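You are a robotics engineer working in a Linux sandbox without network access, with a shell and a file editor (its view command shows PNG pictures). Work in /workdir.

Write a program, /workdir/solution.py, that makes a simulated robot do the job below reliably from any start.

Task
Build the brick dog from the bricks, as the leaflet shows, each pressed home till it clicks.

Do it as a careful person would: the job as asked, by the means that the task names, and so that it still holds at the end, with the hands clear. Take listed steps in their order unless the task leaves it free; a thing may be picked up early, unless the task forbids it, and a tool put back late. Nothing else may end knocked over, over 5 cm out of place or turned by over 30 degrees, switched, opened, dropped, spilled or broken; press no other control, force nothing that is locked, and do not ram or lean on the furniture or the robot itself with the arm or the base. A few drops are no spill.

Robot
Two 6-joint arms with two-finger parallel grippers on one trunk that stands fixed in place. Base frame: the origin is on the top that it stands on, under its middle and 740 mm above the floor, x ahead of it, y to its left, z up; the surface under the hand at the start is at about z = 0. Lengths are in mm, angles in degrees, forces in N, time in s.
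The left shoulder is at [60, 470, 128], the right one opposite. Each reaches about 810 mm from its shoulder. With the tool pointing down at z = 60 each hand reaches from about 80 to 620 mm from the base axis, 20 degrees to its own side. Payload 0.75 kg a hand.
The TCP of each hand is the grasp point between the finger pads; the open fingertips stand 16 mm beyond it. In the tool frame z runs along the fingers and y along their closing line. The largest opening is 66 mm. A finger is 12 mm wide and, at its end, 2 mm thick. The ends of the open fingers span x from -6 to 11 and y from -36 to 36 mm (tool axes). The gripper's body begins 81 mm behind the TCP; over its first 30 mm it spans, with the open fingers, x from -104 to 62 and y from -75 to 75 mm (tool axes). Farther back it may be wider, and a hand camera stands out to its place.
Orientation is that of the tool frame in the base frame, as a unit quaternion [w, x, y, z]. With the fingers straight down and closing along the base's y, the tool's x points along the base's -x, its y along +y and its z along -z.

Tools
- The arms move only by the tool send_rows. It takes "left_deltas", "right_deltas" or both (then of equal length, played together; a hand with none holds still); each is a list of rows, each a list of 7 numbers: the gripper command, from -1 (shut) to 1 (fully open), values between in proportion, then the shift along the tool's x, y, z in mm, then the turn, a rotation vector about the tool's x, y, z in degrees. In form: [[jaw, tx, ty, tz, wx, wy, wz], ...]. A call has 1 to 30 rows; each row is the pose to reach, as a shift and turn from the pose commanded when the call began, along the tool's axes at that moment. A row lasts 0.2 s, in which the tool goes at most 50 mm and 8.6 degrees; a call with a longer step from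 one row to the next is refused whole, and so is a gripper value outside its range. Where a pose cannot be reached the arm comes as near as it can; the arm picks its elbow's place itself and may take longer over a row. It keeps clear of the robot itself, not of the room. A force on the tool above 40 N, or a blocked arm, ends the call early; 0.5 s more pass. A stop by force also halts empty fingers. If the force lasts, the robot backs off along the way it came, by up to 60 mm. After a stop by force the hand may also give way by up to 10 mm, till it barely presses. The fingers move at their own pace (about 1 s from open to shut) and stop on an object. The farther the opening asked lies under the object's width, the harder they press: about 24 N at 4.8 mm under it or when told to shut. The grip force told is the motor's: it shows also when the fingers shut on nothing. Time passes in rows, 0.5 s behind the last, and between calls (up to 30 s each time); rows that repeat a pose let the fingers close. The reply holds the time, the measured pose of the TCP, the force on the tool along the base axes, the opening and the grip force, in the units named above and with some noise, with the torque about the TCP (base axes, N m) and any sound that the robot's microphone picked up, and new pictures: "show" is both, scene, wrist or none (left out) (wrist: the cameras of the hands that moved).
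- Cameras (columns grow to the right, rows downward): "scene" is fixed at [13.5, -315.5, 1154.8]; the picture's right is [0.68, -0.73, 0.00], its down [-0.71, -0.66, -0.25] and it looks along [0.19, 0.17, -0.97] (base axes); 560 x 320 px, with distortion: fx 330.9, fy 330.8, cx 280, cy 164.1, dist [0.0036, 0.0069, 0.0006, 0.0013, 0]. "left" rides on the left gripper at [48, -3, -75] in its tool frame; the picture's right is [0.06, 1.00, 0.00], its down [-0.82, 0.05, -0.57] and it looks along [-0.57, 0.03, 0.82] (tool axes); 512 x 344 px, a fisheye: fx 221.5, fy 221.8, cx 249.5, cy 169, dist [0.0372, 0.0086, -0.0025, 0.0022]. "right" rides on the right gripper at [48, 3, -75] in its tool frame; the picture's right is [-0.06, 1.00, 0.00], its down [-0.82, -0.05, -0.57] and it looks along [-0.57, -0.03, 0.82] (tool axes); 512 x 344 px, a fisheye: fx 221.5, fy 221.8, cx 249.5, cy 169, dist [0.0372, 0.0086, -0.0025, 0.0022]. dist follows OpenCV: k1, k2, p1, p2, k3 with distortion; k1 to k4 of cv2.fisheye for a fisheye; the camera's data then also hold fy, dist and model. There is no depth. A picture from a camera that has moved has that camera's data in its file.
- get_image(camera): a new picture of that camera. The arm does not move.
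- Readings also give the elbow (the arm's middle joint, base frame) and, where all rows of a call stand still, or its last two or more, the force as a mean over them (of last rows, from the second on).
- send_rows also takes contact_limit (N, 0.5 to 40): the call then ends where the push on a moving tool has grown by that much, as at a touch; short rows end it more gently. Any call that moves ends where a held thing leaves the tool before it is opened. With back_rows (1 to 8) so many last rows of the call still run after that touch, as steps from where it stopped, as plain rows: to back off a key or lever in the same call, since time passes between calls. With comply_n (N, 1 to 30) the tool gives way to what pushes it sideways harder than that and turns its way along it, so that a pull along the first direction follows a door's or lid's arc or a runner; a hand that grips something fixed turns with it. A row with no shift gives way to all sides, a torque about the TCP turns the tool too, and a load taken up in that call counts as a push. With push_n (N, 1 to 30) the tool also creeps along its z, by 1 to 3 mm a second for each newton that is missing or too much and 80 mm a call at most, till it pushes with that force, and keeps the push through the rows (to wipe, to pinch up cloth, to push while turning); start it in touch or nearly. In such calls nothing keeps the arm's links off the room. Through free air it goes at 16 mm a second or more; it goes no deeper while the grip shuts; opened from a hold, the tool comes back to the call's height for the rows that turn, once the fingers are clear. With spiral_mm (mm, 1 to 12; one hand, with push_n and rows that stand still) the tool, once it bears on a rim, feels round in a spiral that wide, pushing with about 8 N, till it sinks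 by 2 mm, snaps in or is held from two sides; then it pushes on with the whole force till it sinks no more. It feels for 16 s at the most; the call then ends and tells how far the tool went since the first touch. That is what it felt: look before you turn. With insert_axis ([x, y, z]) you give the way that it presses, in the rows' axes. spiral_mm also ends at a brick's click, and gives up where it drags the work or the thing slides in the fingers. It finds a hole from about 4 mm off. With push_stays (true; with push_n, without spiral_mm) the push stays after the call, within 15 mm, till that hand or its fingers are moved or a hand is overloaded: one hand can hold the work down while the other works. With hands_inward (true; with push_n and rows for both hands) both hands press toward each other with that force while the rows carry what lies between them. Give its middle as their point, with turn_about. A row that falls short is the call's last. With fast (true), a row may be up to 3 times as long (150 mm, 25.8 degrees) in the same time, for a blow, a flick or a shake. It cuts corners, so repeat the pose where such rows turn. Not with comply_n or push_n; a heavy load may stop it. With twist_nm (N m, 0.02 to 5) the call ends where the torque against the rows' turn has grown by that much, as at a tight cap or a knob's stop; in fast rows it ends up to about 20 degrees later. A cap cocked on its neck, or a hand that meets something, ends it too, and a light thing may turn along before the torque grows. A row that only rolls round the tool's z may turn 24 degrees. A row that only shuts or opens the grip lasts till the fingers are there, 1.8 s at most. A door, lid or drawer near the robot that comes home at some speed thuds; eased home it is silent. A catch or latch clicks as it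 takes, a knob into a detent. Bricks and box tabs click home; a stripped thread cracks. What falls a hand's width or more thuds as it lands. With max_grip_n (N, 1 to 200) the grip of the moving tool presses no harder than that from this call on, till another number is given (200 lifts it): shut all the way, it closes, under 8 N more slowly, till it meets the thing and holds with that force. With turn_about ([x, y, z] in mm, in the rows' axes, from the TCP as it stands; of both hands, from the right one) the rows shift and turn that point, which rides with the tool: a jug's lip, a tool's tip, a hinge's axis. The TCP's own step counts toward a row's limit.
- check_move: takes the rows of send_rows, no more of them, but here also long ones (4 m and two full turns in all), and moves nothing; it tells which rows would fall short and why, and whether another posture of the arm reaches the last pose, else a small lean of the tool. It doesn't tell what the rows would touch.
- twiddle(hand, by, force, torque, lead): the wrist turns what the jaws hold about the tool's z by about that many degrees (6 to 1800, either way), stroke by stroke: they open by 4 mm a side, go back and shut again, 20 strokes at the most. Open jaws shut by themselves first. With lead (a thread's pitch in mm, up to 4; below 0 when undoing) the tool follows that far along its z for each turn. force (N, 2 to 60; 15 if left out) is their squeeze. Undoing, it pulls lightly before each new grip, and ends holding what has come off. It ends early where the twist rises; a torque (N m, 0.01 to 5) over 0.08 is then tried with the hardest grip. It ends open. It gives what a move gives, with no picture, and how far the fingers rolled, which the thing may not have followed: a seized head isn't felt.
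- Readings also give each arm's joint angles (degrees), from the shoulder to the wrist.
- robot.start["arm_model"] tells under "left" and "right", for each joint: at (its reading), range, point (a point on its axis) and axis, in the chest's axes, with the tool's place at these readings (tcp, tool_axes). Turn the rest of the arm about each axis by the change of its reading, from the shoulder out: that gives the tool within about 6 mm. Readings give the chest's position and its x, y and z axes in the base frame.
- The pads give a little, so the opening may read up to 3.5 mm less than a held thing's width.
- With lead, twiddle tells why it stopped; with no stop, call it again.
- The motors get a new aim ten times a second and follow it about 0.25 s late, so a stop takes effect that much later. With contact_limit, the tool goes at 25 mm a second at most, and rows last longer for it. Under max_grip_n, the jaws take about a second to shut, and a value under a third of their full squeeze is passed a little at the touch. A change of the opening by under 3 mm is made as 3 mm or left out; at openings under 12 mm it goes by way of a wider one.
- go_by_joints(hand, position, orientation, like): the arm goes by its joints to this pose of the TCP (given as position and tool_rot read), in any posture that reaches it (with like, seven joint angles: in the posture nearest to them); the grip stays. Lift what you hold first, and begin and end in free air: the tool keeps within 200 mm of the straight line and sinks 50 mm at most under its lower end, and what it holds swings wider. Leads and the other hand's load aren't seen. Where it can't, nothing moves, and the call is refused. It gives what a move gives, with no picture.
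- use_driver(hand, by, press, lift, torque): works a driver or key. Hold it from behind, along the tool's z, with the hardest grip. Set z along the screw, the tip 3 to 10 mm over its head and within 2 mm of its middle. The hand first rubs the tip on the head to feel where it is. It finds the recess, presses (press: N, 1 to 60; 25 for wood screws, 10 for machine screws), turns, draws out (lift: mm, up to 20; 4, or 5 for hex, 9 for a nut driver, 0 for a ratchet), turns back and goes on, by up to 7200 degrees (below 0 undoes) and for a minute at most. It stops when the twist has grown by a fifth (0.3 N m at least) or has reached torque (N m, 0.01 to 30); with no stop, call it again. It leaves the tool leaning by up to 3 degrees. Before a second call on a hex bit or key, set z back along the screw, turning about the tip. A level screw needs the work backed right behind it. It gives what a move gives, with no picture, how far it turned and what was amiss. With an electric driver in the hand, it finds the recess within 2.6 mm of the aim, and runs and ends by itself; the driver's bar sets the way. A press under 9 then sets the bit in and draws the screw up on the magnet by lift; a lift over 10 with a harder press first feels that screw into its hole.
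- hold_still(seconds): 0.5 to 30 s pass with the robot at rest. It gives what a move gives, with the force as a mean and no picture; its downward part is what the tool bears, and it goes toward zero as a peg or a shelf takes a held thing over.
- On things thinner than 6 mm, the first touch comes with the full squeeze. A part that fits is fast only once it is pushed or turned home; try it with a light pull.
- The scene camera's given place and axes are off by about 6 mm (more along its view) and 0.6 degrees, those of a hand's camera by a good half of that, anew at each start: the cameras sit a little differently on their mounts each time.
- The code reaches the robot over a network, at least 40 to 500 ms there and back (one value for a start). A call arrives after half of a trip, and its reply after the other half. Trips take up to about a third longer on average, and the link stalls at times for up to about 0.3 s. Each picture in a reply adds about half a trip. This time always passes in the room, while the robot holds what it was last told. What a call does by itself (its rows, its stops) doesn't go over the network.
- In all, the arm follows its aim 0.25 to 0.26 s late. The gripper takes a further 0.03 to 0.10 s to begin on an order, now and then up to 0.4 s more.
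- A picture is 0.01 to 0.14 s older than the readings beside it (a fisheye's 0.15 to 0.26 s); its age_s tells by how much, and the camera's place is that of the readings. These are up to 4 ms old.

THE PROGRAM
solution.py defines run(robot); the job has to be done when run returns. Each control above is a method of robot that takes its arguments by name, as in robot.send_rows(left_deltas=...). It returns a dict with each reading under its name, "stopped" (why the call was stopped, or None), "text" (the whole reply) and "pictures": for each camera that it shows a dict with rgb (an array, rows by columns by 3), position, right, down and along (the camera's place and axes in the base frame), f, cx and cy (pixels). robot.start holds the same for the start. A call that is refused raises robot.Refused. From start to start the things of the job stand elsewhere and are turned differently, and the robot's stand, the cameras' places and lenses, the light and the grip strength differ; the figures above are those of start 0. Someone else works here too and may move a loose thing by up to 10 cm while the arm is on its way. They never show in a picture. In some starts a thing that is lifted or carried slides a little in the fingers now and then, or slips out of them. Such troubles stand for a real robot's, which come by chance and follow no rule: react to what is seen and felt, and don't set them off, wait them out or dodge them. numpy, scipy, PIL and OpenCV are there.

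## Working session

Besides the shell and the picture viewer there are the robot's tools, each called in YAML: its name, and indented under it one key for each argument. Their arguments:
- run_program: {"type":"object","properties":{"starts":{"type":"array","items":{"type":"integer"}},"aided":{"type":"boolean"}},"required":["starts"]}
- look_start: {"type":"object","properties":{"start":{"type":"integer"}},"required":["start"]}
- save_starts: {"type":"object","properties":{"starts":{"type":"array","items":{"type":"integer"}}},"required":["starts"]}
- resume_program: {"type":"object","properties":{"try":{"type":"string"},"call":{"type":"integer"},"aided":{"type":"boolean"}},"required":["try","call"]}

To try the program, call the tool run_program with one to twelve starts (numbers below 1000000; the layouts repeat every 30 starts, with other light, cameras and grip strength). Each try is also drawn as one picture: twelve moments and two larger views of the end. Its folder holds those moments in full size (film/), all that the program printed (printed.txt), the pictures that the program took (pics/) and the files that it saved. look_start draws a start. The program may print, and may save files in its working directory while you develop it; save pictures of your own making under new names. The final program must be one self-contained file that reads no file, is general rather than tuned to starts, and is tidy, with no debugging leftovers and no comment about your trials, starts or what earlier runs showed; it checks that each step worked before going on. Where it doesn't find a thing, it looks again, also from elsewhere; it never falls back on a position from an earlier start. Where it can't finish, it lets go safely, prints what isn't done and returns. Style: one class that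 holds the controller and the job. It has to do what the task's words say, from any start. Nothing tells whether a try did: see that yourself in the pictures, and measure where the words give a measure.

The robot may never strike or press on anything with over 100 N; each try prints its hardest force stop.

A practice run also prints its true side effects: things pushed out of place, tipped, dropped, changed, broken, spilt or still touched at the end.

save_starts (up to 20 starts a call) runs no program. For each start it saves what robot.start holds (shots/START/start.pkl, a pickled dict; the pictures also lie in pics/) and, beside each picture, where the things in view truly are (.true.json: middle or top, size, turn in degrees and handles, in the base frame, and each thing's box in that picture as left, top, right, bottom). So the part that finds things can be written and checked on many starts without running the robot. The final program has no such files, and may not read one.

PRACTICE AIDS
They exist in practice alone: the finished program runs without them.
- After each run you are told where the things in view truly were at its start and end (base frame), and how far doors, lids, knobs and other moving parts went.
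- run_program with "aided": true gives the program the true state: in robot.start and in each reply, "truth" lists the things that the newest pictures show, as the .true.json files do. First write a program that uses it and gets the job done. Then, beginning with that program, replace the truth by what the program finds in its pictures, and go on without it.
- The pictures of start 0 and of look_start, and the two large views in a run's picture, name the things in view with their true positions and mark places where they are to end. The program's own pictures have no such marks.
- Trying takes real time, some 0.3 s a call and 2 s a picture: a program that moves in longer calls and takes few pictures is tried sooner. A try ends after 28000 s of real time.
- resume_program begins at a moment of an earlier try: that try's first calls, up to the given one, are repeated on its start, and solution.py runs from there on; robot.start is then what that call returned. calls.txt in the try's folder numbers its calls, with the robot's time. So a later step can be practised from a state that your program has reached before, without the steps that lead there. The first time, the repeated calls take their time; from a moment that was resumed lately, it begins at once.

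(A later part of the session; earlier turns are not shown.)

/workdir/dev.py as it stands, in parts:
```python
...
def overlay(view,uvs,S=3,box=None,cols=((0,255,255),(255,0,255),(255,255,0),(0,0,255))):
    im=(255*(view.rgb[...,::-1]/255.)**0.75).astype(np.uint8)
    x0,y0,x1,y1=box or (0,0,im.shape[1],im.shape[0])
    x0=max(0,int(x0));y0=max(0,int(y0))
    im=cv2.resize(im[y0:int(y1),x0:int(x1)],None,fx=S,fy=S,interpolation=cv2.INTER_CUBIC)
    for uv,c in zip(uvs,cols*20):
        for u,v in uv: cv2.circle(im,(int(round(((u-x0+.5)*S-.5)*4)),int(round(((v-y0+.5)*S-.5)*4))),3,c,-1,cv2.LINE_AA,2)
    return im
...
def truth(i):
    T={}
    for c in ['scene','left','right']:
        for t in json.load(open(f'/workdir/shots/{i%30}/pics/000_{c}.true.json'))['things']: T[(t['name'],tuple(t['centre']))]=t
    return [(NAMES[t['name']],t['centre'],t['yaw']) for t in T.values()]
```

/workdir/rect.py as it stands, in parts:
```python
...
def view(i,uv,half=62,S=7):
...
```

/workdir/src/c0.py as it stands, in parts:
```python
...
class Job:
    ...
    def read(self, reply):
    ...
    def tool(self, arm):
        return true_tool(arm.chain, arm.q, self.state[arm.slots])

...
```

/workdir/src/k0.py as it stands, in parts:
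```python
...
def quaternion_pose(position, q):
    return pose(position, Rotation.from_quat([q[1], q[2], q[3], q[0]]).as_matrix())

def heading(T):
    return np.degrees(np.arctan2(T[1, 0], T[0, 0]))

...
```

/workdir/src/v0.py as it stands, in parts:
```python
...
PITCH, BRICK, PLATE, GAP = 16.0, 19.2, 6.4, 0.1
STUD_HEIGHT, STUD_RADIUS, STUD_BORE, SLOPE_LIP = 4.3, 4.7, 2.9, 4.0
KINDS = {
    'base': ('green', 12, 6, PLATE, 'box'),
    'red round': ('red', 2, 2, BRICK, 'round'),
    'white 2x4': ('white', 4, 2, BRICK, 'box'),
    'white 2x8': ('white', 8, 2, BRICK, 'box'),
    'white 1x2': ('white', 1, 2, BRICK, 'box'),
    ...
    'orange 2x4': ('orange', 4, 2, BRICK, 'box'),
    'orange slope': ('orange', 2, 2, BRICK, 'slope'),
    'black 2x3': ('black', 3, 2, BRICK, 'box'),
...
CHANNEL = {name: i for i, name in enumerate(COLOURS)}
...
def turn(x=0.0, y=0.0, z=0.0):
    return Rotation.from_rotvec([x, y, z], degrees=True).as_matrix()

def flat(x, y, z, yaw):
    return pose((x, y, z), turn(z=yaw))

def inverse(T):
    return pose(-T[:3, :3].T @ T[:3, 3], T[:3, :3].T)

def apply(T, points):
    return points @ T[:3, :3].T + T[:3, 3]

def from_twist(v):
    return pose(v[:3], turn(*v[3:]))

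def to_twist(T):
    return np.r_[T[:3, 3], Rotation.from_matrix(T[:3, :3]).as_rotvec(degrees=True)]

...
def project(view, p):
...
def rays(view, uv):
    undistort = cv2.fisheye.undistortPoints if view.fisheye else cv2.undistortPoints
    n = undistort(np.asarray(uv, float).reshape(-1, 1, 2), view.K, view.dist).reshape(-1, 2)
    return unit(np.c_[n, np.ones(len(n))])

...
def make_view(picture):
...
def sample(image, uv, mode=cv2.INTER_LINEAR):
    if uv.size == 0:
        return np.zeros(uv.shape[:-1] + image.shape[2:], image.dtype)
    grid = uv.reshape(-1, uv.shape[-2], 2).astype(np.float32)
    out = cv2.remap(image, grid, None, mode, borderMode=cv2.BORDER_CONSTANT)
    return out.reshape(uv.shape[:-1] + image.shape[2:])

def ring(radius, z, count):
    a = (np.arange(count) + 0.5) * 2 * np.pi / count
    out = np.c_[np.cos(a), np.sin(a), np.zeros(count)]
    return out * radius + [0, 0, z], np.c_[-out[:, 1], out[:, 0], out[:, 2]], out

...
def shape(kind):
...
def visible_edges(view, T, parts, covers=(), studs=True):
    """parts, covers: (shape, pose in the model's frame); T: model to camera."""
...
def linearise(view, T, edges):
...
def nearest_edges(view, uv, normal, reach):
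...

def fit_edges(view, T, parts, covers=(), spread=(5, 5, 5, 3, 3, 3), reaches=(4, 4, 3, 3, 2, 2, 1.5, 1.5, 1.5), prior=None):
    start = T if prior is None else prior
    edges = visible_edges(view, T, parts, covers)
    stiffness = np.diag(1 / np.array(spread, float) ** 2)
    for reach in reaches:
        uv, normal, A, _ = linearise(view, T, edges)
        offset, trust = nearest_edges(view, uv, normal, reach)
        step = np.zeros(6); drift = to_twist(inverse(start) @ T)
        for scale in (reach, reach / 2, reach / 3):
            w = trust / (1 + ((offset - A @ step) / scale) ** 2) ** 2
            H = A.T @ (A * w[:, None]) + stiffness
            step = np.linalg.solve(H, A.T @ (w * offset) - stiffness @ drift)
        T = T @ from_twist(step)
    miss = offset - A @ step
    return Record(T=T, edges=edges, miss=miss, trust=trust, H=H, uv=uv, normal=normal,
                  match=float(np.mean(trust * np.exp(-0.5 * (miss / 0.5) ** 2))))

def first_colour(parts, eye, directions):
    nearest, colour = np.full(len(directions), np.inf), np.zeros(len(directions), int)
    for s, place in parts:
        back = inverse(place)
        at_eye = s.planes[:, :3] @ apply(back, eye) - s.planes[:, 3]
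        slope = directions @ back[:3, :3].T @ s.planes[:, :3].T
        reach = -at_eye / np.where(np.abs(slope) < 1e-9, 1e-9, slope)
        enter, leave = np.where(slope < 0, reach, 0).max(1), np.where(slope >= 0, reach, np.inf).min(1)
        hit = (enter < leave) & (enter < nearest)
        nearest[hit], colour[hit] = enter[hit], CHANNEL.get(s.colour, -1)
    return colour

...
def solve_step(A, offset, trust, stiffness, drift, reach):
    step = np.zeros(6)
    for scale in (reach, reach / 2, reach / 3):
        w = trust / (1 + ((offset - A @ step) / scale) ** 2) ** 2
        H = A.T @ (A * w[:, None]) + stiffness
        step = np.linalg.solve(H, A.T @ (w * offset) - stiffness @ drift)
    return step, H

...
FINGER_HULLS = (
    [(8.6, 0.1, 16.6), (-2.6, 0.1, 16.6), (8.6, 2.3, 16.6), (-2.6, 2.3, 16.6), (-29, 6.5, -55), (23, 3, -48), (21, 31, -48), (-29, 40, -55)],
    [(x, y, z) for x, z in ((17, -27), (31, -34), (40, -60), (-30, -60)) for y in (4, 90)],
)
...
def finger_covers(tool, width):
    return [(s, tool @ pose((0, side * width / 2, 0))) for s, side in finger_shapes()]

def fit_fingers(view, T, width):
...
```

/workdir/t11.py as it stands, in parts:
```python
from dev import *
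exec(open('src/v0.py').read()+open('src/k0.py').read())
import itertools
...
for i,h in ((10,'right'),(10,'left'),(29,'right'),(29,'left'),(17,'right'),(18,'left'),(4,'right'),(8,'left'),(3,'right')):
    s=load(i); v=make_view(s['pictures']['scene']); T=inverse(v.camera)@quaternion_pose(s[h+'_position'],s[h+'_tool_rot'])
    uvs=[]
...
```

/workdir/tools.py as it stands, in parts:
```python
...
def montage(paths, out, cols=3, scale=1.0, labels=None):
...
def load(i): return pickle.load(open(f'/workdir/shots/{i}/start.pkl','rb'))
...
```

View /workdir/tmp/a.png

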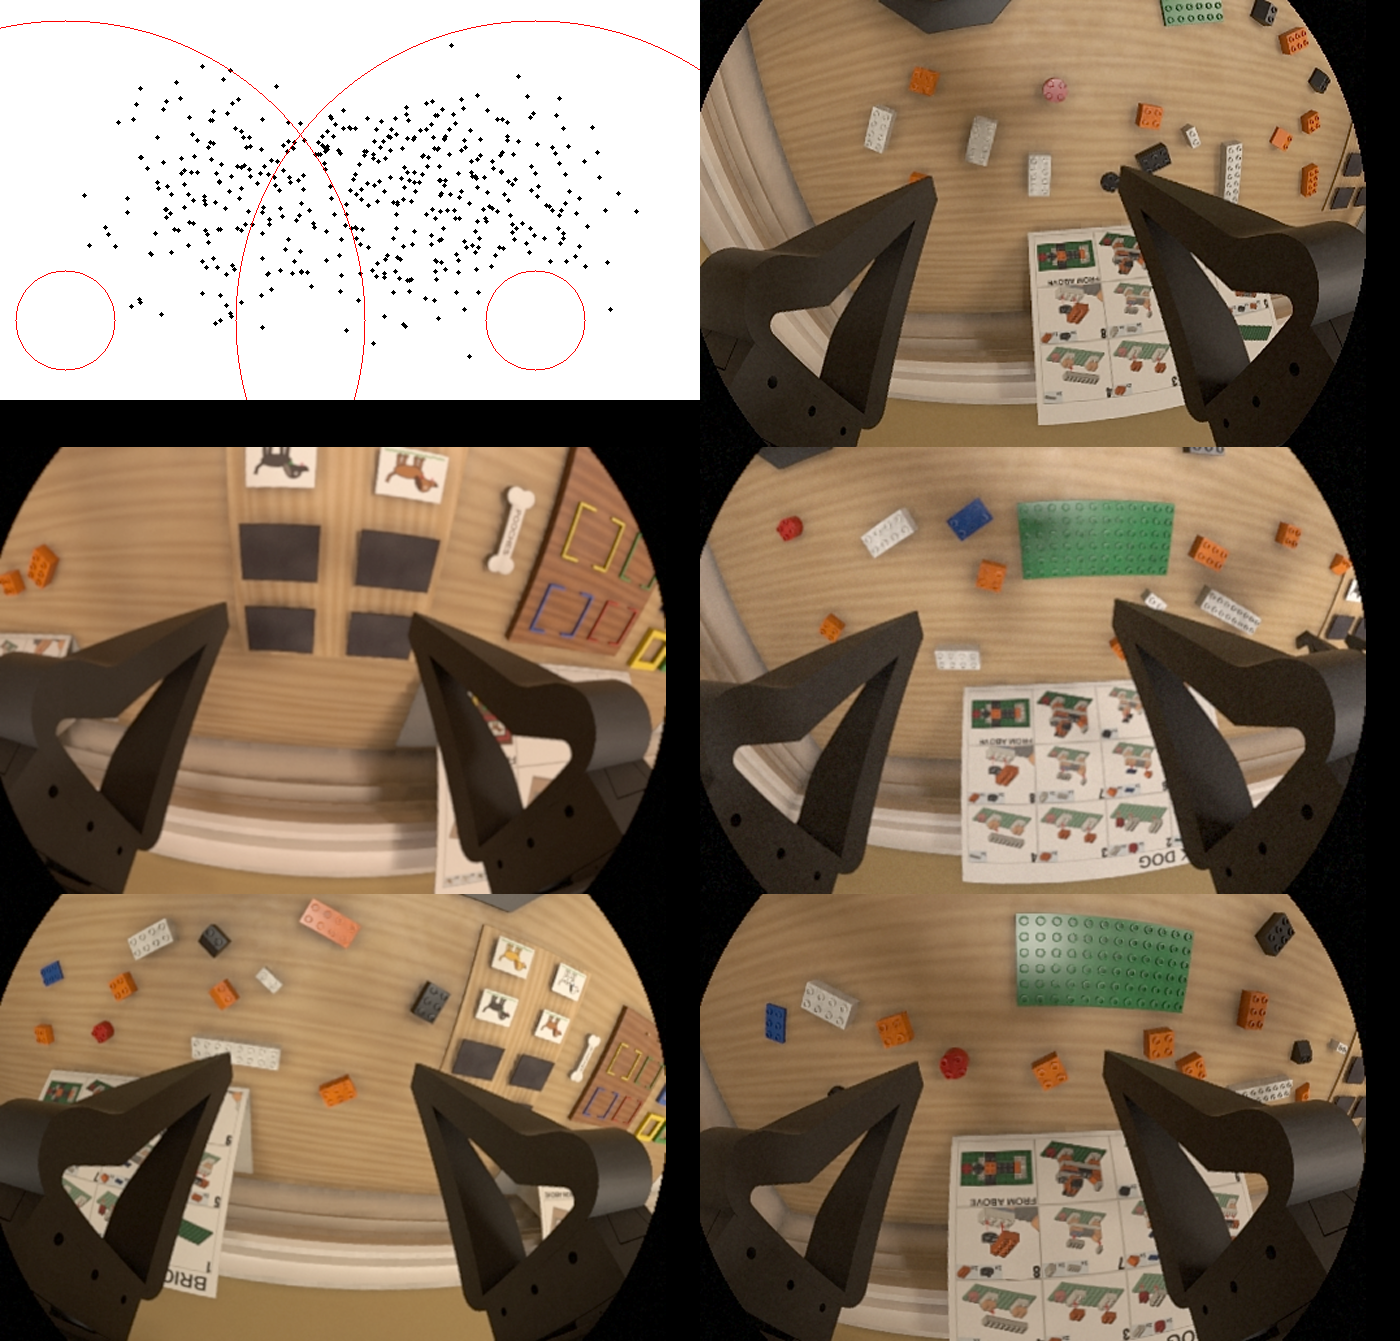

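```bash
cd /workdir
python - <<'E'
s=open('/workdir/src/v0.py').read()
a=s.index('def fit_edges('); b=s.index('def first_colour(')
s=s[:a]+'''def fit_edges(view, T, parts, covers=(), spread=(5, 5, 5, 3, 3, 3), reaches=(4, 4, 3, 3, 2, 2, 1.5, 1.5, 1.5)):
    start, stiffness = T, np.diag(1 / np.array(spread, float) ** 2)
    edges = visible_edges(view, T, parts, covers)
    if len(edges.points) < 20:
        return Record(T=T, H=stiffness, match=0.0, count=0, uv=np.zeros((0, 2)))
    for reach in reaches:
        uv, normal, A, _ = linearise(view, T, edges)
        offset, trust = nearest_edges(view, uv, normal, reach)
        step, H = solve_step(A, offset, trust, stiffness, to_twist(inverse(start) @ T), reach)
        T = T @ from_twist(step)
    merit = trust * np.exp(-0.5 * ((offset - A @ step) / 0.5) ** 2)
    return Record(T=T, H=H, match=float(merit.mean()), count=len(merit), uv=uv, merit=merit, edges=edges)

'''+s[b:]
open('/workdir/src/v0.py','w').write(s)
E
cat > src/d0.py <<'E'

COMPASS = np.c_[np.cos(np.arange(24) * np.pi / 12), np.sin(np.arange(24) * np.pi / 12)]

def shadow_mask(view, hulls):
    mask = np.zeros(view.usable.shape, np.uint8)
    for corners in hulls:
        for face in corners[ConvexHull(corners).simplices]:
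            border = np.vstack([np.linspace(a, b, 8) for a, b in zip(face, np.roll(face, 1, 0))])
            cv2.fillPoly(mask, [np.clip(project(view, border), -999, 1999).round().astype(np.int32)], 1)
    return mask

def finger_hulls(width):
    return [(np.array(hull, float) + [0, width / 2, 0]) * [1, side, 1] for hull in FINGER_HULLS for side in (-1, 1)]

def blobs(view, hidden):
    labels = np.argmax(view.colour, 0)
    blocked = cv2.dilate(hidden | (1 - view.usable), np.ones((3, 3), np.uint8))
    for colour, channel in CHANNEL.items():
        mask = ((labels == channel) & (hidden == 0)).astype(np.uint8)
        mask = cv2.morphologyEx(cv2.morphologyEx(mask, cv2.MORPH_CLOSE, np.ones((3, 3))), cv2.MORPH_OPEN, np.ones((3, 3)))
        for contour in cv2.findContours(mask, cv2.RETR_EXTERNAL, cv2.CHAIN_APPROX_NONE)[0] if channel else ():
            u, v = contour[:, 0].T
            if cv2.contourArea(contour) > 30:
                hull = cv2.convexHull(contour)
                moments = cv2.moments(hull)
                yield Record(colour=colour, outline=hull[:, 0].astype(float), cut=blocked[v, u].mean(),
                             centre=np.array([moments['m10'], moments['m01']]) / moments['m00'])

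def on_level(view, uv, z):
    directions, eye = rays(view, uv) @ view.camera[:3, :3].T, view.camera[:3, 3]
    return eye + directions * ((z - eye[2]) / np.minimum(directions[:, 2:], -0.05))

def outline_guesses(view, blob, kind):
    """Poses on the table whose silhouette fits the blob, with the misfit in mm."""
    s = shape(kind)
    centre = on_level(view, blob.centre, s.height / 2 + 1)[0] * [1, 1, 0]
    points = np.vstack([s.corners] + [stud + ring(STUD_RADIUS, STUD_HEIGHT, 6)[0] for stud in s.studs])
    yaws = np.arange(0, 90 if s.half[0] == s.half[1] and s.form != 'slope' else 180 if s.form != 'slope' else 360, 3.0)
    back = inverse(view.camera)
    uv = project(view, apply(back, np.array([points @ turn(z=yaw).T for yaw in yaws]) + centre))
    J = (project(view, apply(back, centre + np.eye(3)[:2])) - project(view, apply(back, centre))).T
    size = np.sqrt(abs(np.linalg.det(J)))
    gaps = (blob.outline @ COMPASS.T).max(0) + 0.3 - (uv @ COMPASS.T).max(1)
    shifts = np.linalg.lstsq(COMPASS @ J, gaps.T, rcond=None)[0].T
    rest = gaps - shifts @ (COMPASS @ J).T
    misfit = np.sqrt(rest.var(1) + 0.4 * rest.mean(1) ** 2) / size
    if s.form == 'round':
        chosen = range(0, len(yaws), 6)
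    else:
        chosen = np.flatnonzero((misfit <= np.roll(misfit, 1)) & (misfit < np.roll(misfit, -1)))
        chosen = sorted(chosen, key=lambda k: misfit[k])[:4 if s.form == 'slope' else 2]
    return [Record(kind=kind, misfit=misfit[k], size=size, place=flat(*(centre[:2] + shifts[k]), 0, yaws[k])) for k in chosen]

def identify(view, blob, covers, spread):
    guesses = [g for kind in KINDS if KINDS[kind][0] == blob.colour for g in outline_guesses(view, blob, kind)]
    least = min(g.misfit for g in guesses)
    guesses = [g for g in guesses if g.misfit < min(least + 1.5, 3 + 0.04 * shape(g.kind).half[0])]
    for g in guesses:
        parts, T = [(shape(g.kind), np.eye(4))], inverse(view.camera) @ g.place
        g.fit = fit_edges(view, T, parts, [(s, inverse(g.place) @ p) for s, p in covers], spread, (3, 3, 2, 2, 1.5, 1.5))
        g.score = (g.fit.match - 0.15) * g.fit.count ** 0.4 - 0.5 * g.misfit
    return sorted(guesses, key=lambda g: -g.score)
E
cat > t12.py <<'E'
from dev import *
import sys
exec(open('src/v0.py').read()+open('src/k0.py').read()+open('src/d0.py').read())
from multiprocessing import Pool
def one(a):
    i,h=a; s=load(i); v=make_view(s['pictures'][h]); tool=quaternion_pose(s[h+'_position'],s[h+'_tool_rot'])
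    M=inverse(fit_fingers(v,inverse(v.camera)@tool,66).T); v.camera=tool@M
    hid=shadow_mask(v,[apply(inverse(M),c) for c in finger_hulls(66)]); out=[]; t0=time.time(); uv=[]
    im=overlay(v,[],2); im[cv2.resize(hid,None,fx=2,fy=2)>0]//=2
    for b in blobs(v,hid):
        p=on_level(v,b.centre,10)[0]
        if b.cut>0.05 or np.linalg.norm(p[:2]-v.camera[:2,3])>v.camera[2,3]: continue
        G=identify(v,b,finger_covers(tool,66),(5,5,10,3,3,5))
        if not G: continue
        g=G[0]; other=[x for x in G if x.kind!=g.kind]
        T=[t for t in truth(i) if KINDS[t[0]][0]==b.colour and np.hypot(*(np.array(t[1][:2])-p[:2]))<45]
        T.sort(key=lambda t:np.hypot(*(np.array(t[1][:2])-p[:2])))
        out.append((i,h,g.kind,T[0][0] if T else None,round(g.misfit,2),round(g.fit.match,2),round(g.score-other[0].score,2) if other else 9,round(g.size,2),p[:2].round(),round(heading(v.camera@g.fit.T)-T[0][2]) if T else 0))
        for u in g.fit.uv: im[int(u[1]*2+.5),int(u[0]*2+.5)]=(255,255,0)
        cv2.putText(im,'%s %.2f'%(g.kind.split()[-1],g.fit.match),tuple(int(x) for x in b.centre*2+[12,-15]),0,.45,(0,255,255))
    cv2.imwrite(f'tmp/det_{i}_{h}.png',im[:420])
    return out,time.time()-t0
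R=Pool(2).map(one,[(i,h) for i in range(30) for h in('left','right')])
O=[o for r in R for o in r[0]]; print('time',np.mean([r[1] for r in R]),len(O))
for k in KINDS:
    ok=[o for o in O if o[2]==o[3]==k]
    if ok: print(k,len(ok),'misfit',np.percentile([o[4] for o in ok],[50,90,100]),'match',np.percentile([o[5] for o in ok],[0,10,50]),'margin',np.percentile([o[6] for o in ok],[0,10,50]))
for o in O:
    if o[2]!=o[3] and (o[3] or o[5]>.3): print(*o)
print([o[-1] for o in O if o[2]==o[3]=='orange slope'])
E
OMP_NUM_THREADS=1 python t12.py
```

```text
time 0.19237662553787233 370
base 17 misfit [2.86 6.1  6.52] match [0.26 0.33 0.38] margin [9. 9. 9.]
red round 23 misfit [1.48 2.73 3.29] match [0.35 0.37 0.53] margin [9. 9. 9.]
white 2x4 38 misfit [1.17 1.99 4.04] match [0.45 0.46 0.52] margin [9. 9. 9.]
white 2x8 18 misfit [1.64 2.86 4.14] match [0.3  0.45 0.51] margin [9. 9. 9.]
white 1x2 20 misfit [1.39 2.51 2.87] match [0.27 0.47 0.57] margin [9. 9. 9.]
orange 2x2 50 misfit [1.11 1.5  1.97] match [0.44 0.53 0.6 ] margin [0.06 0.36 0.81]
orange 2x3 28 misfit [1.39 2.02 2.47] match [0.36 0.46 0.6 ] margin [1.51 2.53 9.  ]
orange 2x4 17 misfit [1.37 2.06 2.77] match [0.5  0.51 0.62] margin [1.38 7.05 9.  ]
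orange slope 15 misfit [1.25 1.39 1.46] match [0.56 0.57 0.65] margin [0.92 1.47 2.37]
black 2x3 14 misfit [3.31 3.63 3.83] match [0.46 0.48 0.54] margin [1.12 1.5  2.27]
black round 16 misfit [2.16 3.   3.14] match [0.34 0.37 0.44] margin [9. 9. 9.]
blue plate 9 misfit [2.11 2.49 2.57] match [0.41 0.43 0.48] margin [9. 9. 9.]
0 left black slope None 2.48 0.49 1.51 0.59 [483. 151.] 0
0 left black slope None 1.89 0.68 3.42 0.8 [329.  48.] 0
0 right white 1x2 None 3.08 0.54 9 0.42 [ 524. -269.] 0
0 right black slope None 3.28 0.58 2.13 0.46 [348.  77.] 0
1 left orange 2x2 None 1.36 0.54 0.66 0.67 [419.  91.] 0
2 left white 2x4 None 2.61 0.31 9 0.54 [339. 480.] 0
2 left white 1x2 None 2.5 0.68 9 0.62 [203. 280.] 0
2 left black round None 1.26 0.37 9 0.62 [208. 278.] 0
2 left black slope black 2x3 2.54 0.35 0.51 0.64 [204. 371.] 0
3 right orange slope orange 2x2 0.76 0.48 0.12 0.54 [ 239. -531.] 91
4 right black slope black 2x3 2.34 0.45 9 0.47 [ 375. -122.] 0
5 left orange 2x2 None 1.0 0.61 0.9 0.52 [480. 195.] 0
5 left black slope None 2.79 0.72 2.61 0.68 [273. 282.] 0
5 right black slope black 2x3 1.32 0.47 9 0.5 [304. 150.] 95
6 left orange 2x2 None 1.04 0.75 1.31 0.77 [273. 190.] 0
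7 left orange 2x2 None 1.28 0.58 0.18 0.83 [271. 124.] 0
8 left orange 2x2 None 2.01 0.55 0.49 0.47 [299.  17.] 0
8 left black round None 1.59 0.31 9 0.58 [250. 161.] 0
9 left orange 2x2 None 1.06 0.79 0.34 0.84 [232. -17.] 0
10 right black slope black 2x3 1.5 0.36 9 0.55 [275.  67.] -93
11 left orange 2x2 None 0.51 0.6 0.71 0.5 [508.  83.] 0
11 left black slope None 2.93 0.58 2.23 0.61 [415. 115.] 0
11 right orange slope orange 2x2 2.05 0.46 0.08 0.49 [ 340. -326.] 177
12 left orange 2x2 None 1.01 0.59 0.64 0.76 [362.  77.] 0
12 left black slope None 3.14 0.66 3.41 0.58 [232. 335.] 0
13 left black slope None 3.26 0.63 2.19 0.63 [450. 106.] 0
13 right black slope black 2x3 2.3 0.37 9 0.54 [260. -28.] 87
13 right black round None 3.59 0.39 9 0.48 [210.  83.] 0
14 left orange 2x2 None 0.89 0.55 0.15 0.69 [340. 188.] 0
14 left black slope black 2x3 2.06 0.53 9 0.57 [436. 223.] 272
14 left black slope None 2.66 0.68 2.6 0.72 [272.  89.] 0
14 right orange 2x2 None 2.01 0.58 1.21 0.59 [338. 180.] 0
15 left orange 2x2 None 1.15 0.5 0.16 0.71 [425. 158.] 0
15 left black slope black 2x3 2.11 0.47 9 0.64 [415.  40.] 3
16 left black slope None 2.95 0.34 0.31 0.56 [527. 142.] 0
16 right white 1x2 None 1.58 0.35 9 0.51 [ 563. -257.] 0
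17 left black slope None 2.15 0.71 2.68 0.84 [301.  51.] 0
17 right white 1x2 None 3.07 0.35 9 0.76 [ 275. -245.] 0
17 right black round None 2.28 0.34 9 0.51 [330.  27.] 0
18 left orange 2x2 None 1.47 0.6 0.39 0.62 [197. 299.] 0
18 left black slope None 2.29 0.71 2.74 0.61 [281. 223.] 0
18 right black slope None 3.14 0.47 1.44 0.53 [300. 223.] 0
19 left orange 2x2 None 1.5 0.57 0.52 0.62 [279. -56.] 0
19 left black slope None 2.34 0.66 2.57 0.69 [209.  95.] 0
20 left white 1x2 None 0.84 0.72 9 0.8 [301.  10.] 0
20 left black slope None 2.98 0.72 1.67 0.8 [307.   5.] 0
20 right black slope black 2x3 2.27 0.5 9 0.48 [476. -87.] -92
20 right black slope None 2.57 0.53 1.3 0.56 [293.   9.] 0
21 left white 2x4 None 3.39 0.47 9 0.44 [ 307. -151.] 0
22 left black slope None 2.12 0.75 3.12 0.8 [290. 184.] 0
22 right black round None 2.57 0.32 9 0.61 [298. 129.] 0
23 left black slope None 2.16 0.51 1.45 0.69 [396. 285.] 0
23 right white 1x2 None 2.52 0.5 9 0.48 [ 542. -216.] 0
24 left black round None 1.96 0.32 9 0.6 [279. 308.] 0
24 right orange slope orange 2x2 1.13 0.57 0.32 0.73 [ 345. -231.] 272
24 right black slope black 2x3 1.85 0.23 9 0.59 [330.   1.] 75
25 left black slope black 2x3 1.61 0.32 9 0.71 [359.  41.] -2
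26 left orange 2x2 None 1.79 0.73 0.28 0.73 [248. 125.] 0
26 left black slope None 2.81 0.6 3.23 0.59 [370. 282.] 0
26 right orange 2x2 None 0.92 0.66 1.37 0.56 [226. 126.] 0
27 left orange 2x2 None 1.66 0.44 0.0 0.49 [453.  -7.] 0
27 left black slope None 2.05 0.48 1.64 0.61 [348. 111.] 0
28 left white 1x2 None 1.49 0.6 9 0.76 [300. 190.] 0
28 left black slope black 2x3 2.52 0.44 9 0.55 [516.  56.] 1
28 left black slope None 2.42 0.72 3.62 0.77 [300. 180.] 0
28 right orange 2x2 None 1.49 0.66 1.72 0.6 [277.  57.] 0
29 right black slope None 3.47 0.58 1.59 0.46 [479. -91.] 0
29 right black slope None 2.8 0.63 3.03 0.49 [243. 176.] 0
[-3, 0, -1, 0, -3, -1, 4, 0, 4, 3, 1, -1, -2, -5, 0]
```

```bash
cd /workdir && python - <<'E'
from tools import *
montage([f'tmp/det_{n}.png' for n in('2_left','14_left','20_left','28_left','20_right','24_right','0_right','17_right')],'tmp/a.png',2,0.9)
E
```

```text
(no output)
```

View /workdir/tmp/a.png

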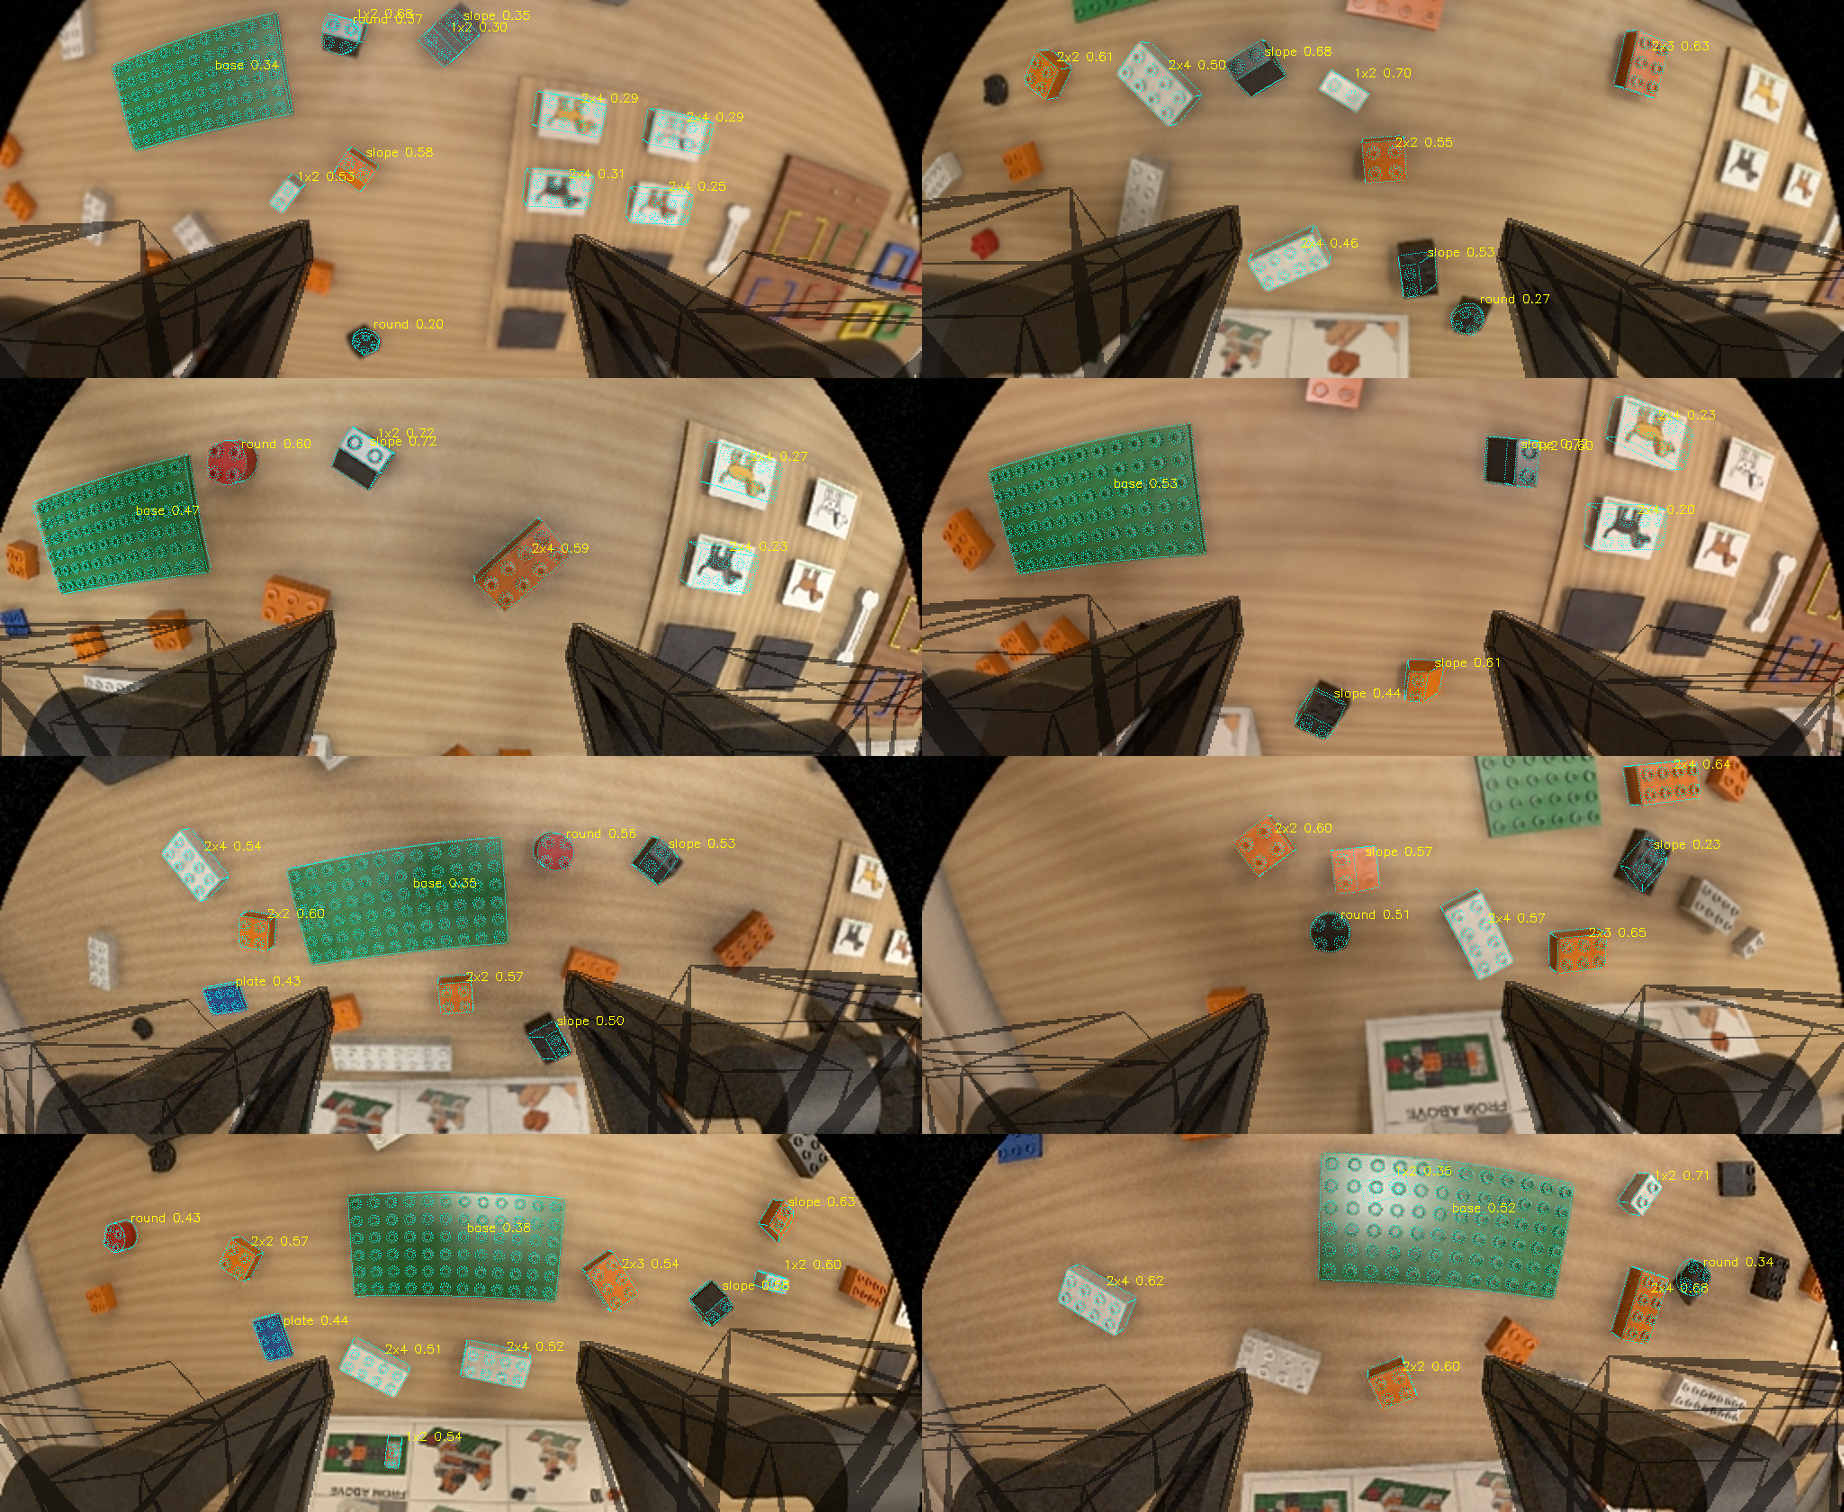

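```bash
cd /workdir && grep -h -i "out of reach" -r runs/*/printed.txt | head -3 | cut -c1-400; python - <<'E'
import pickle,glob
seen=set()
for f in glob.glob('/workdir/runs/00[4-8]*/log.pkl'):
    L=pickle.load(open(f,'rb'))
    for l in L:
        r=l.get('reply',l) if isinstance(l,dict) else None
        if r and 'text' in r and 'reach' in r['text']:
            for x in r['text'].split('\n'):
                if 'reach' in x and x[:25] not in seen: seen.add(x[:25]); print(x, r['stopped'])
E
cat > src/d0.py <<'E'

COMPASS = np.c_[np.cos(np.arange(24) * np.pi / 12), np.sin(np.arange(24) * np.pi / 12)]
FAMILIES = (('white', 'black'), ('orange',), ('red',), ('blue',))

def symmetry(kind):
    s = shape(kind)
    return 360 if s.form == 'slope' else 90 if s.half[0] == s.half[1] else 180

@lru_cache(None)
def hull_points(kind):
    s = shape(kind)
    return np.vstack([s.corners] + [stud + ring(STUD_RADIUS, STUD_HEIGHT, 6)[0] for stud in s.studs])

def finger_hulls(width):
    return [(np.array(hull, float) + [0, width / 2, 0]) * [1, side, 1] for hull in FINGER_HULLS for side in (-1, 1)]

def shadow_mask(view, hulls):
    mask, back = np.zeros(view.usable.shape, np.uint8), inverse(view.camera)
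    for corners in hulls:
        for face in apply(back, corners)[ConvexHull(corners).simplices]:
            border = np.vstack([np.linspace(a, b, 8) for a, b in zip(face, np.roll(face, -1, 0))])
            if border[:, 2].max() > 0:
                cv2.fillPoly(mask, [project(view, border).round().astype(np.int32)], 1)
    return mask

def on_level(view, uv, z):
    directions, eye = rays(view, uv) @ view.camera[:3, :3].T, view.camera[:3, 3]
    return eye + directions * ((z - eye[2]) / np.minimum(directions[:, 2:], -0.05))

def patches(view, colours, hidden):
    chance = sum(view.colour[CHANNEL[c]] for c in colours)
    mask = ((chance > 0.5) & (hidden == 0) & (view.usable > 0)).astype(np.uint8)
    mask = cv2.morphologyEx(cv2.morphologyEx(mask, cv2.MORPH_CLOSE, np.ones((3, 3))), cv2.MORPH_OPEN, np.ones((3, 3)))
    return [c for c in cv2.findContours(mask, cv2.RETR_EXTERNAL, cv2.CHAIN_APPROX_NONE)[0] if cv2.contourArea(c) > 30]

def sheets(view, hidden):
    """Outlines of white things that are larger than any brick."""
    return [c for c in patches(view, ('white',), hidden) if np.ptp(on_level(view, c, 0), axis=0).max() > 190]

def blobs(view, hidden):
    hidden = cv2.drawContours(hidden.copy(), sheets(view, hidden), -1, 1, cv2.FILLED)
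    blocked = cv2.dilate(hidden | (1 - view.usable), np.ones((3, 3), np.uint8))
    for colours in FAMILIES:
        for contour in patches(view, colours, hidden):
            u, v = contour[:, 0].T
            hull = cv2.convexHull(contour)
            moments = cv2.moments(hull)
            shares = {c: view.colour[CHANNEL[c]][v, u].mean() for c in colours}
            yield Record(colours=colours, shares=shares, outline=hull[:, 0].astype(float), cut=blocked[v, u].mean(),
                         centre=np.array([moments['m10'], moments['m01']]) / moments['m00'])

def outline_guesses(view, blob, kind):
    """Poses on the table whose silhouette fits the blob, with the misfit in mm."""
    s = shape(kind)
    centre = on_level(view, blob.centre, s.height / 2 + 1)[0] * [1, 1, 0]
    yaws = np.arange(0, symmetry(kind), 3.0)
    back = inverse(view.camera)
    uv = project(view, apply(back, np.array([hull_points(kind) @ turn(z=yaw).T for yaw in yaws]) + centre))
    J = (project(view, apply(back, centre + np.eye(3)[:2])) - project(view, apply(back, centre))).T
    size = np.sqrt(abs(np.linalg.det(J)))
    gaps = (blob.outline @ COMPASS.T).max(0) - (uv @ COMPASS.T).max(1) - (1.2 if s.colour == 'black' else 0.3)
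    shifts = np.linalg.lstsq(COMPASS @ J, gaps.T, rcond=None)[0].T
    rest = gaps - shifts @ (COMPASS @ J).T
    misfit = np.sqrt(rest.var(1) + 0.3 * rest.mean(1) ** 2) / size
    if s.form == 'round':
        chosen = range(0, len(yaws), 5)
    else:
        chosen = np.flatnonzero((misfit <= np.roll(misfit, 1)) & (misfit < np.roll(misfit, -1)))
        chosen = sorted(chosen, key=lambda k: misfit[k])[:4 if s.form == 'slope' else 2]
    return [Record(kind=kind, misfit=misfit[k], size=size, place=flat(*(centre[:2] + shifts[k]), 0, yaws[k])) for k in chosen]

def identify(view, blob, covers, spread):
    guesses = [g for kind in KINDS if KINDS[kind][0] in blob.colours for g in outline_guesses(view, blob, kind)]
    least = min(g.misfit for g in guesses)
    guesses = [g for g in guesses if g.misfit < min(least + 1.5, 2.8 + 0.03 * shape(g.kind).half[0])]
    for g in guesses:
        s, T = shape(g.kind), inverse(view.camera) @ g.place
        reach = max(3, 2.5 * g.size)
        g.fit = fit_edges(view, T, [(s, np.eye(4))], [(c, inverse(g.place) @ p) for c, p in covers], spread, (reach, reach, 3, 2, 2, 1.5, 1.5))
        g.score = (g.fit.match - 0.15) * g.fit.count ** 0.45 - 0.5 * g.misfit + blob.shares[s.colour]
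    return sorted(guesses, key=lambda g: -g.score)

def plate_guess(view, hidden):
    """Where a rectangle of the base plate's size covers the most green and the least bare table."""
    free = (hidden == 0) & (view.usable > 0)
    green = np.argwhere(free & (view.colour[CHANNEL['green']] > 0.7))[:, ::-1]
    if len(green) < 300:
        return None
    centre, span = np.median(on_level(view, green[::5], PLATE), 0), np.arange(-240, 241, 3.0)
    grid = np.stack(np.meshgrid(span, span, indexing='ij'), -1)
    worth = ((view.colour[CHANNEL['green']] - view.colour[CHANNEL['wood']]) * free).astype(np.float32)
    best = None
    for yaw in np.arange(0, 180, 3.0):
        points = grid @ turn(z=yaw)[:, :2].T + centre
        sums = cv2.boxFilter(sample(worth, project(view, apply(inverse(view.camera), points))), -1, (33, 65), borderType=cv2.BORDER_CONSTANT)
        k = np.unravel_index(sums.argmax(), sums.shape)
        if best is None or sums[k] > best.share:
            best = Record(share=sums[k], x=points[k][0], y=points[k][1], yaw=yaw)
    return best
E
sed -i "s/hid=shadow_mask(v,\[apply(inverse(M),c)/hid=shadow_mask(v,[apply(tool,c)/; s/KINDS\[t\[0\]\]\[0\]==b.colour/KINDS[t[0]][0] in b.colours/; s/if o\[2\]!=o\[3\] and (o\[3\] or o\[5\]>.3)/if o[2]!=o[3] and (o[3] or (o[5]>.3 and o[2] not in('orange 2x2','black slope')))/" t12.py; OMP_NUM_THREADS=1 python t12.py
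```

```text
right hand out of reach, approached as far as the arm can: row 2 (row 2: the arm is stretched; short by 10.0 mm and 0.0 degrees) None
time 0.20333178440729777 343
red round 21 misfit [1.83 2.95 3.22] match [0.33 0.44 0.54] margin [9. 9. 9.]
white 2x4 38 misfit [1.42 2.21 3.66] match [0.45 0.46 0.52] margin [2.04 2.3  4.38]
white 2x8 18 misfit [1.81 3.05 4.21] match [0.31 0.45 0.51] margin [9. 9. 9.]
white 1x2 18 misfit [1.69 2.16 2.7 ] match [0.28 0.5  0.57] margin [1.56 2.97 5.13]
orange 2x2 50 misfit [1.45 1.9  2.3 ] match [0.44 0.53 0.6 ] margin [0.08 0.49 1.06]
orange 2x3 28 misfit [1.71 2.35 2.78] match [0.36 0.46 0.6 ] margin [1.58 2.   4.38]
orange 2x4 17 misfit [1.6  2.46 2.96] match [0.49 0.51 0.62] margin [1.99 3.18 5.04]
orange slope 15 misfit [1.51 1.7  1.83] match [0.56 0.57 0.65] margin [1.17 1.77 2.9 ]
black 2x3 11 misfit [2.63 3.34 3.39] match [0.46 0.48 0.55] margin [2.34 3.14 4.57]
black round 11 misfit [2.61 3.08 3.26] match [0.39 0.4  0.48] margin [1.64 3.07 9.  ]
blue plate 9 misfit [2.41 2.84 2.98] match [0.41 0.43 0.48] margin [9. 9. 9.]
0 left white 1x2 None 2.34 0.4 0.27 0.59 [483. 151.] 0
1 right black slope black 2x3 1.21 0.3 9 0.64 [441. -74.] 89
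2 left black 2x3 None 1.72 0.32 9 0.47 [339. 591.] 0
2 left white 2x4 None 2.74 0.33 1.2 0.54 [339. 480.] 0
3 right orange slope orange 2x2 1.02 0.48 0.13 0.54 [ 239. -531.] 91
4 right black slope black 2x3 2.98 0.47 9 0.47 [ 374. -122.] 88
5 left black 2x3 None 2.3 0.34 1.52 0.5 [292. 449.] 0
5 right black slope black 2x3 1.85 0.43 9 0.5 [303. 149.] 93
6 left black round None 3.15 0.31 9 0.58 [477.  39.] 0
8 left black 2x3 None 3.31 0.36 9 0.48 [306. 543.] 0
8 left black 2x3 None 2.71 0.38 1.83 0.41 [239. 665.] 0
8 left black 2x3 None 2.11 0.31 9 0.5 [231. 549.] 0
9 left black slope black 2x3 2.05 0.53 9 0.61 [341. 171.] 3
10 right black slope black 2x3 2.09 0.37 0.12 0.54 [275.  69.] -91
11 left white 1x2 None 1.48 0.31 0.31 0.61 [416. 114.] 0
11 right orange slope orange 2x2 2.29 0.46 0.23 0.49 [ 340. -326.] 177
12 left black slope black 2x3 1.8 0.28 1.52 0.66 [376. 213.] -88
12 left white 1x2 None 2.26 0.5 1.6 0.58 [231. 336.] 0
13 left black round None 2.11 0.31 1.93 0.62 [449. 106.] 0
13 right white 1x2 None 2.75 0.68 3.04 0.48 [209.  83.] 0
14 left black slope black 2x3 2.46 0.53 3.13 0.57 [436. 223.] 272
15 left black slope black 2x3 3.07 0.48 9 0.64 [414.  42.] -268
16 left black 2x3 None 2.29 0.39 9 0.61 [353. 387.] 0
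16 right white 1x2 None 1.94 0.35 9 0.51 [ 563. -257.] 0
16 right black round None 3.05 0.31 9 0.62 [427.  -6.] 0
17 right black round None 2.11 0.34 9 0.51 [329.  27.] 0
17 right black round None 1.13 0.33 9 0.76 [ 275. -245.] 0
18 left black slope black 2x3 2.55 0.39 2.28 0.43 [339. -90.] 87
18 left black 2x3 None 2.02 0.36 1.26 0.46 [272. 498.] 0
19 left black 2x3 None 3.02 0.38 0.6 0.53 [246. 302.] 0
20 left black 2x3 None 1.76 0.35 9 0.57 [356. 288.] 0
20 left black 2x3 None 2.22 0.33 1.67 0.61 [281. 285.] 0
20 right black slope black 2x3 2.58 0.46 9 0.48 [476. -87.] -182
20 right black round None 1.07 0.34 0.26 0.56 [292.  10.] 0
21 left white 1x2 None 1.32 0.39 1.26 0.59 [324. 264.] 0
21 left white 2x4 None 3.68 0.47 2.37 0.44 [ 307. -151.] 0
21 left black 2x3 None 2.36 0.36 9 0.44 [264. 517.] 0
22 right black round None 2.89 0.33 9 0.61 [299. 130.] 0
23 left black 2x3 None 3.31 0.31 0.5 0.57 [337. 421.] 0
23 right white 1x2 None 2.87 0.5 9 0.48 [ 542. -216.] 0
24 left white 1x2 None 2.66 0.59 2.0 0.61 [279. 309.] 0
24 right black 2x3 white 2x4 2.79 0.53 1.24 0.49 [359.  93.] 184
24 right orange slope orange 2x2 1.39 0.57 0.37 0.73 [ 345. -231.] 272
25 left black slope black 2x3 1.8 0.37 9 0.71 [359.  41.] -2
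26 left black 2x3 None 2.76 0.34 1.23 0.49 [283. 445.] 0
27 left orange slope None 1.11 0.44 0.22 0.49 [453.  -7.] 0
28 left black slope black 2x3 2.26 0.38 2.53 0.55 [516.  56.] -88
28 left black 2x3 None 2.0 0.35 9 0.62 [331. 285.] 0
28 left black 2x3 None 3.08 0.37 9 0.65 [256. 285.] 0
29 left black 2x3 None 2.06 0.37 2.52 0.66 [341. 373.] 0
29 right white 1x2 None 1.99 0.45 0.2 0.45 [481. -91.] 0
[-3, 0, -1, 0, -3, -1, 4, 0, 4, 3, 1, -1, -2, -5, 0]
```

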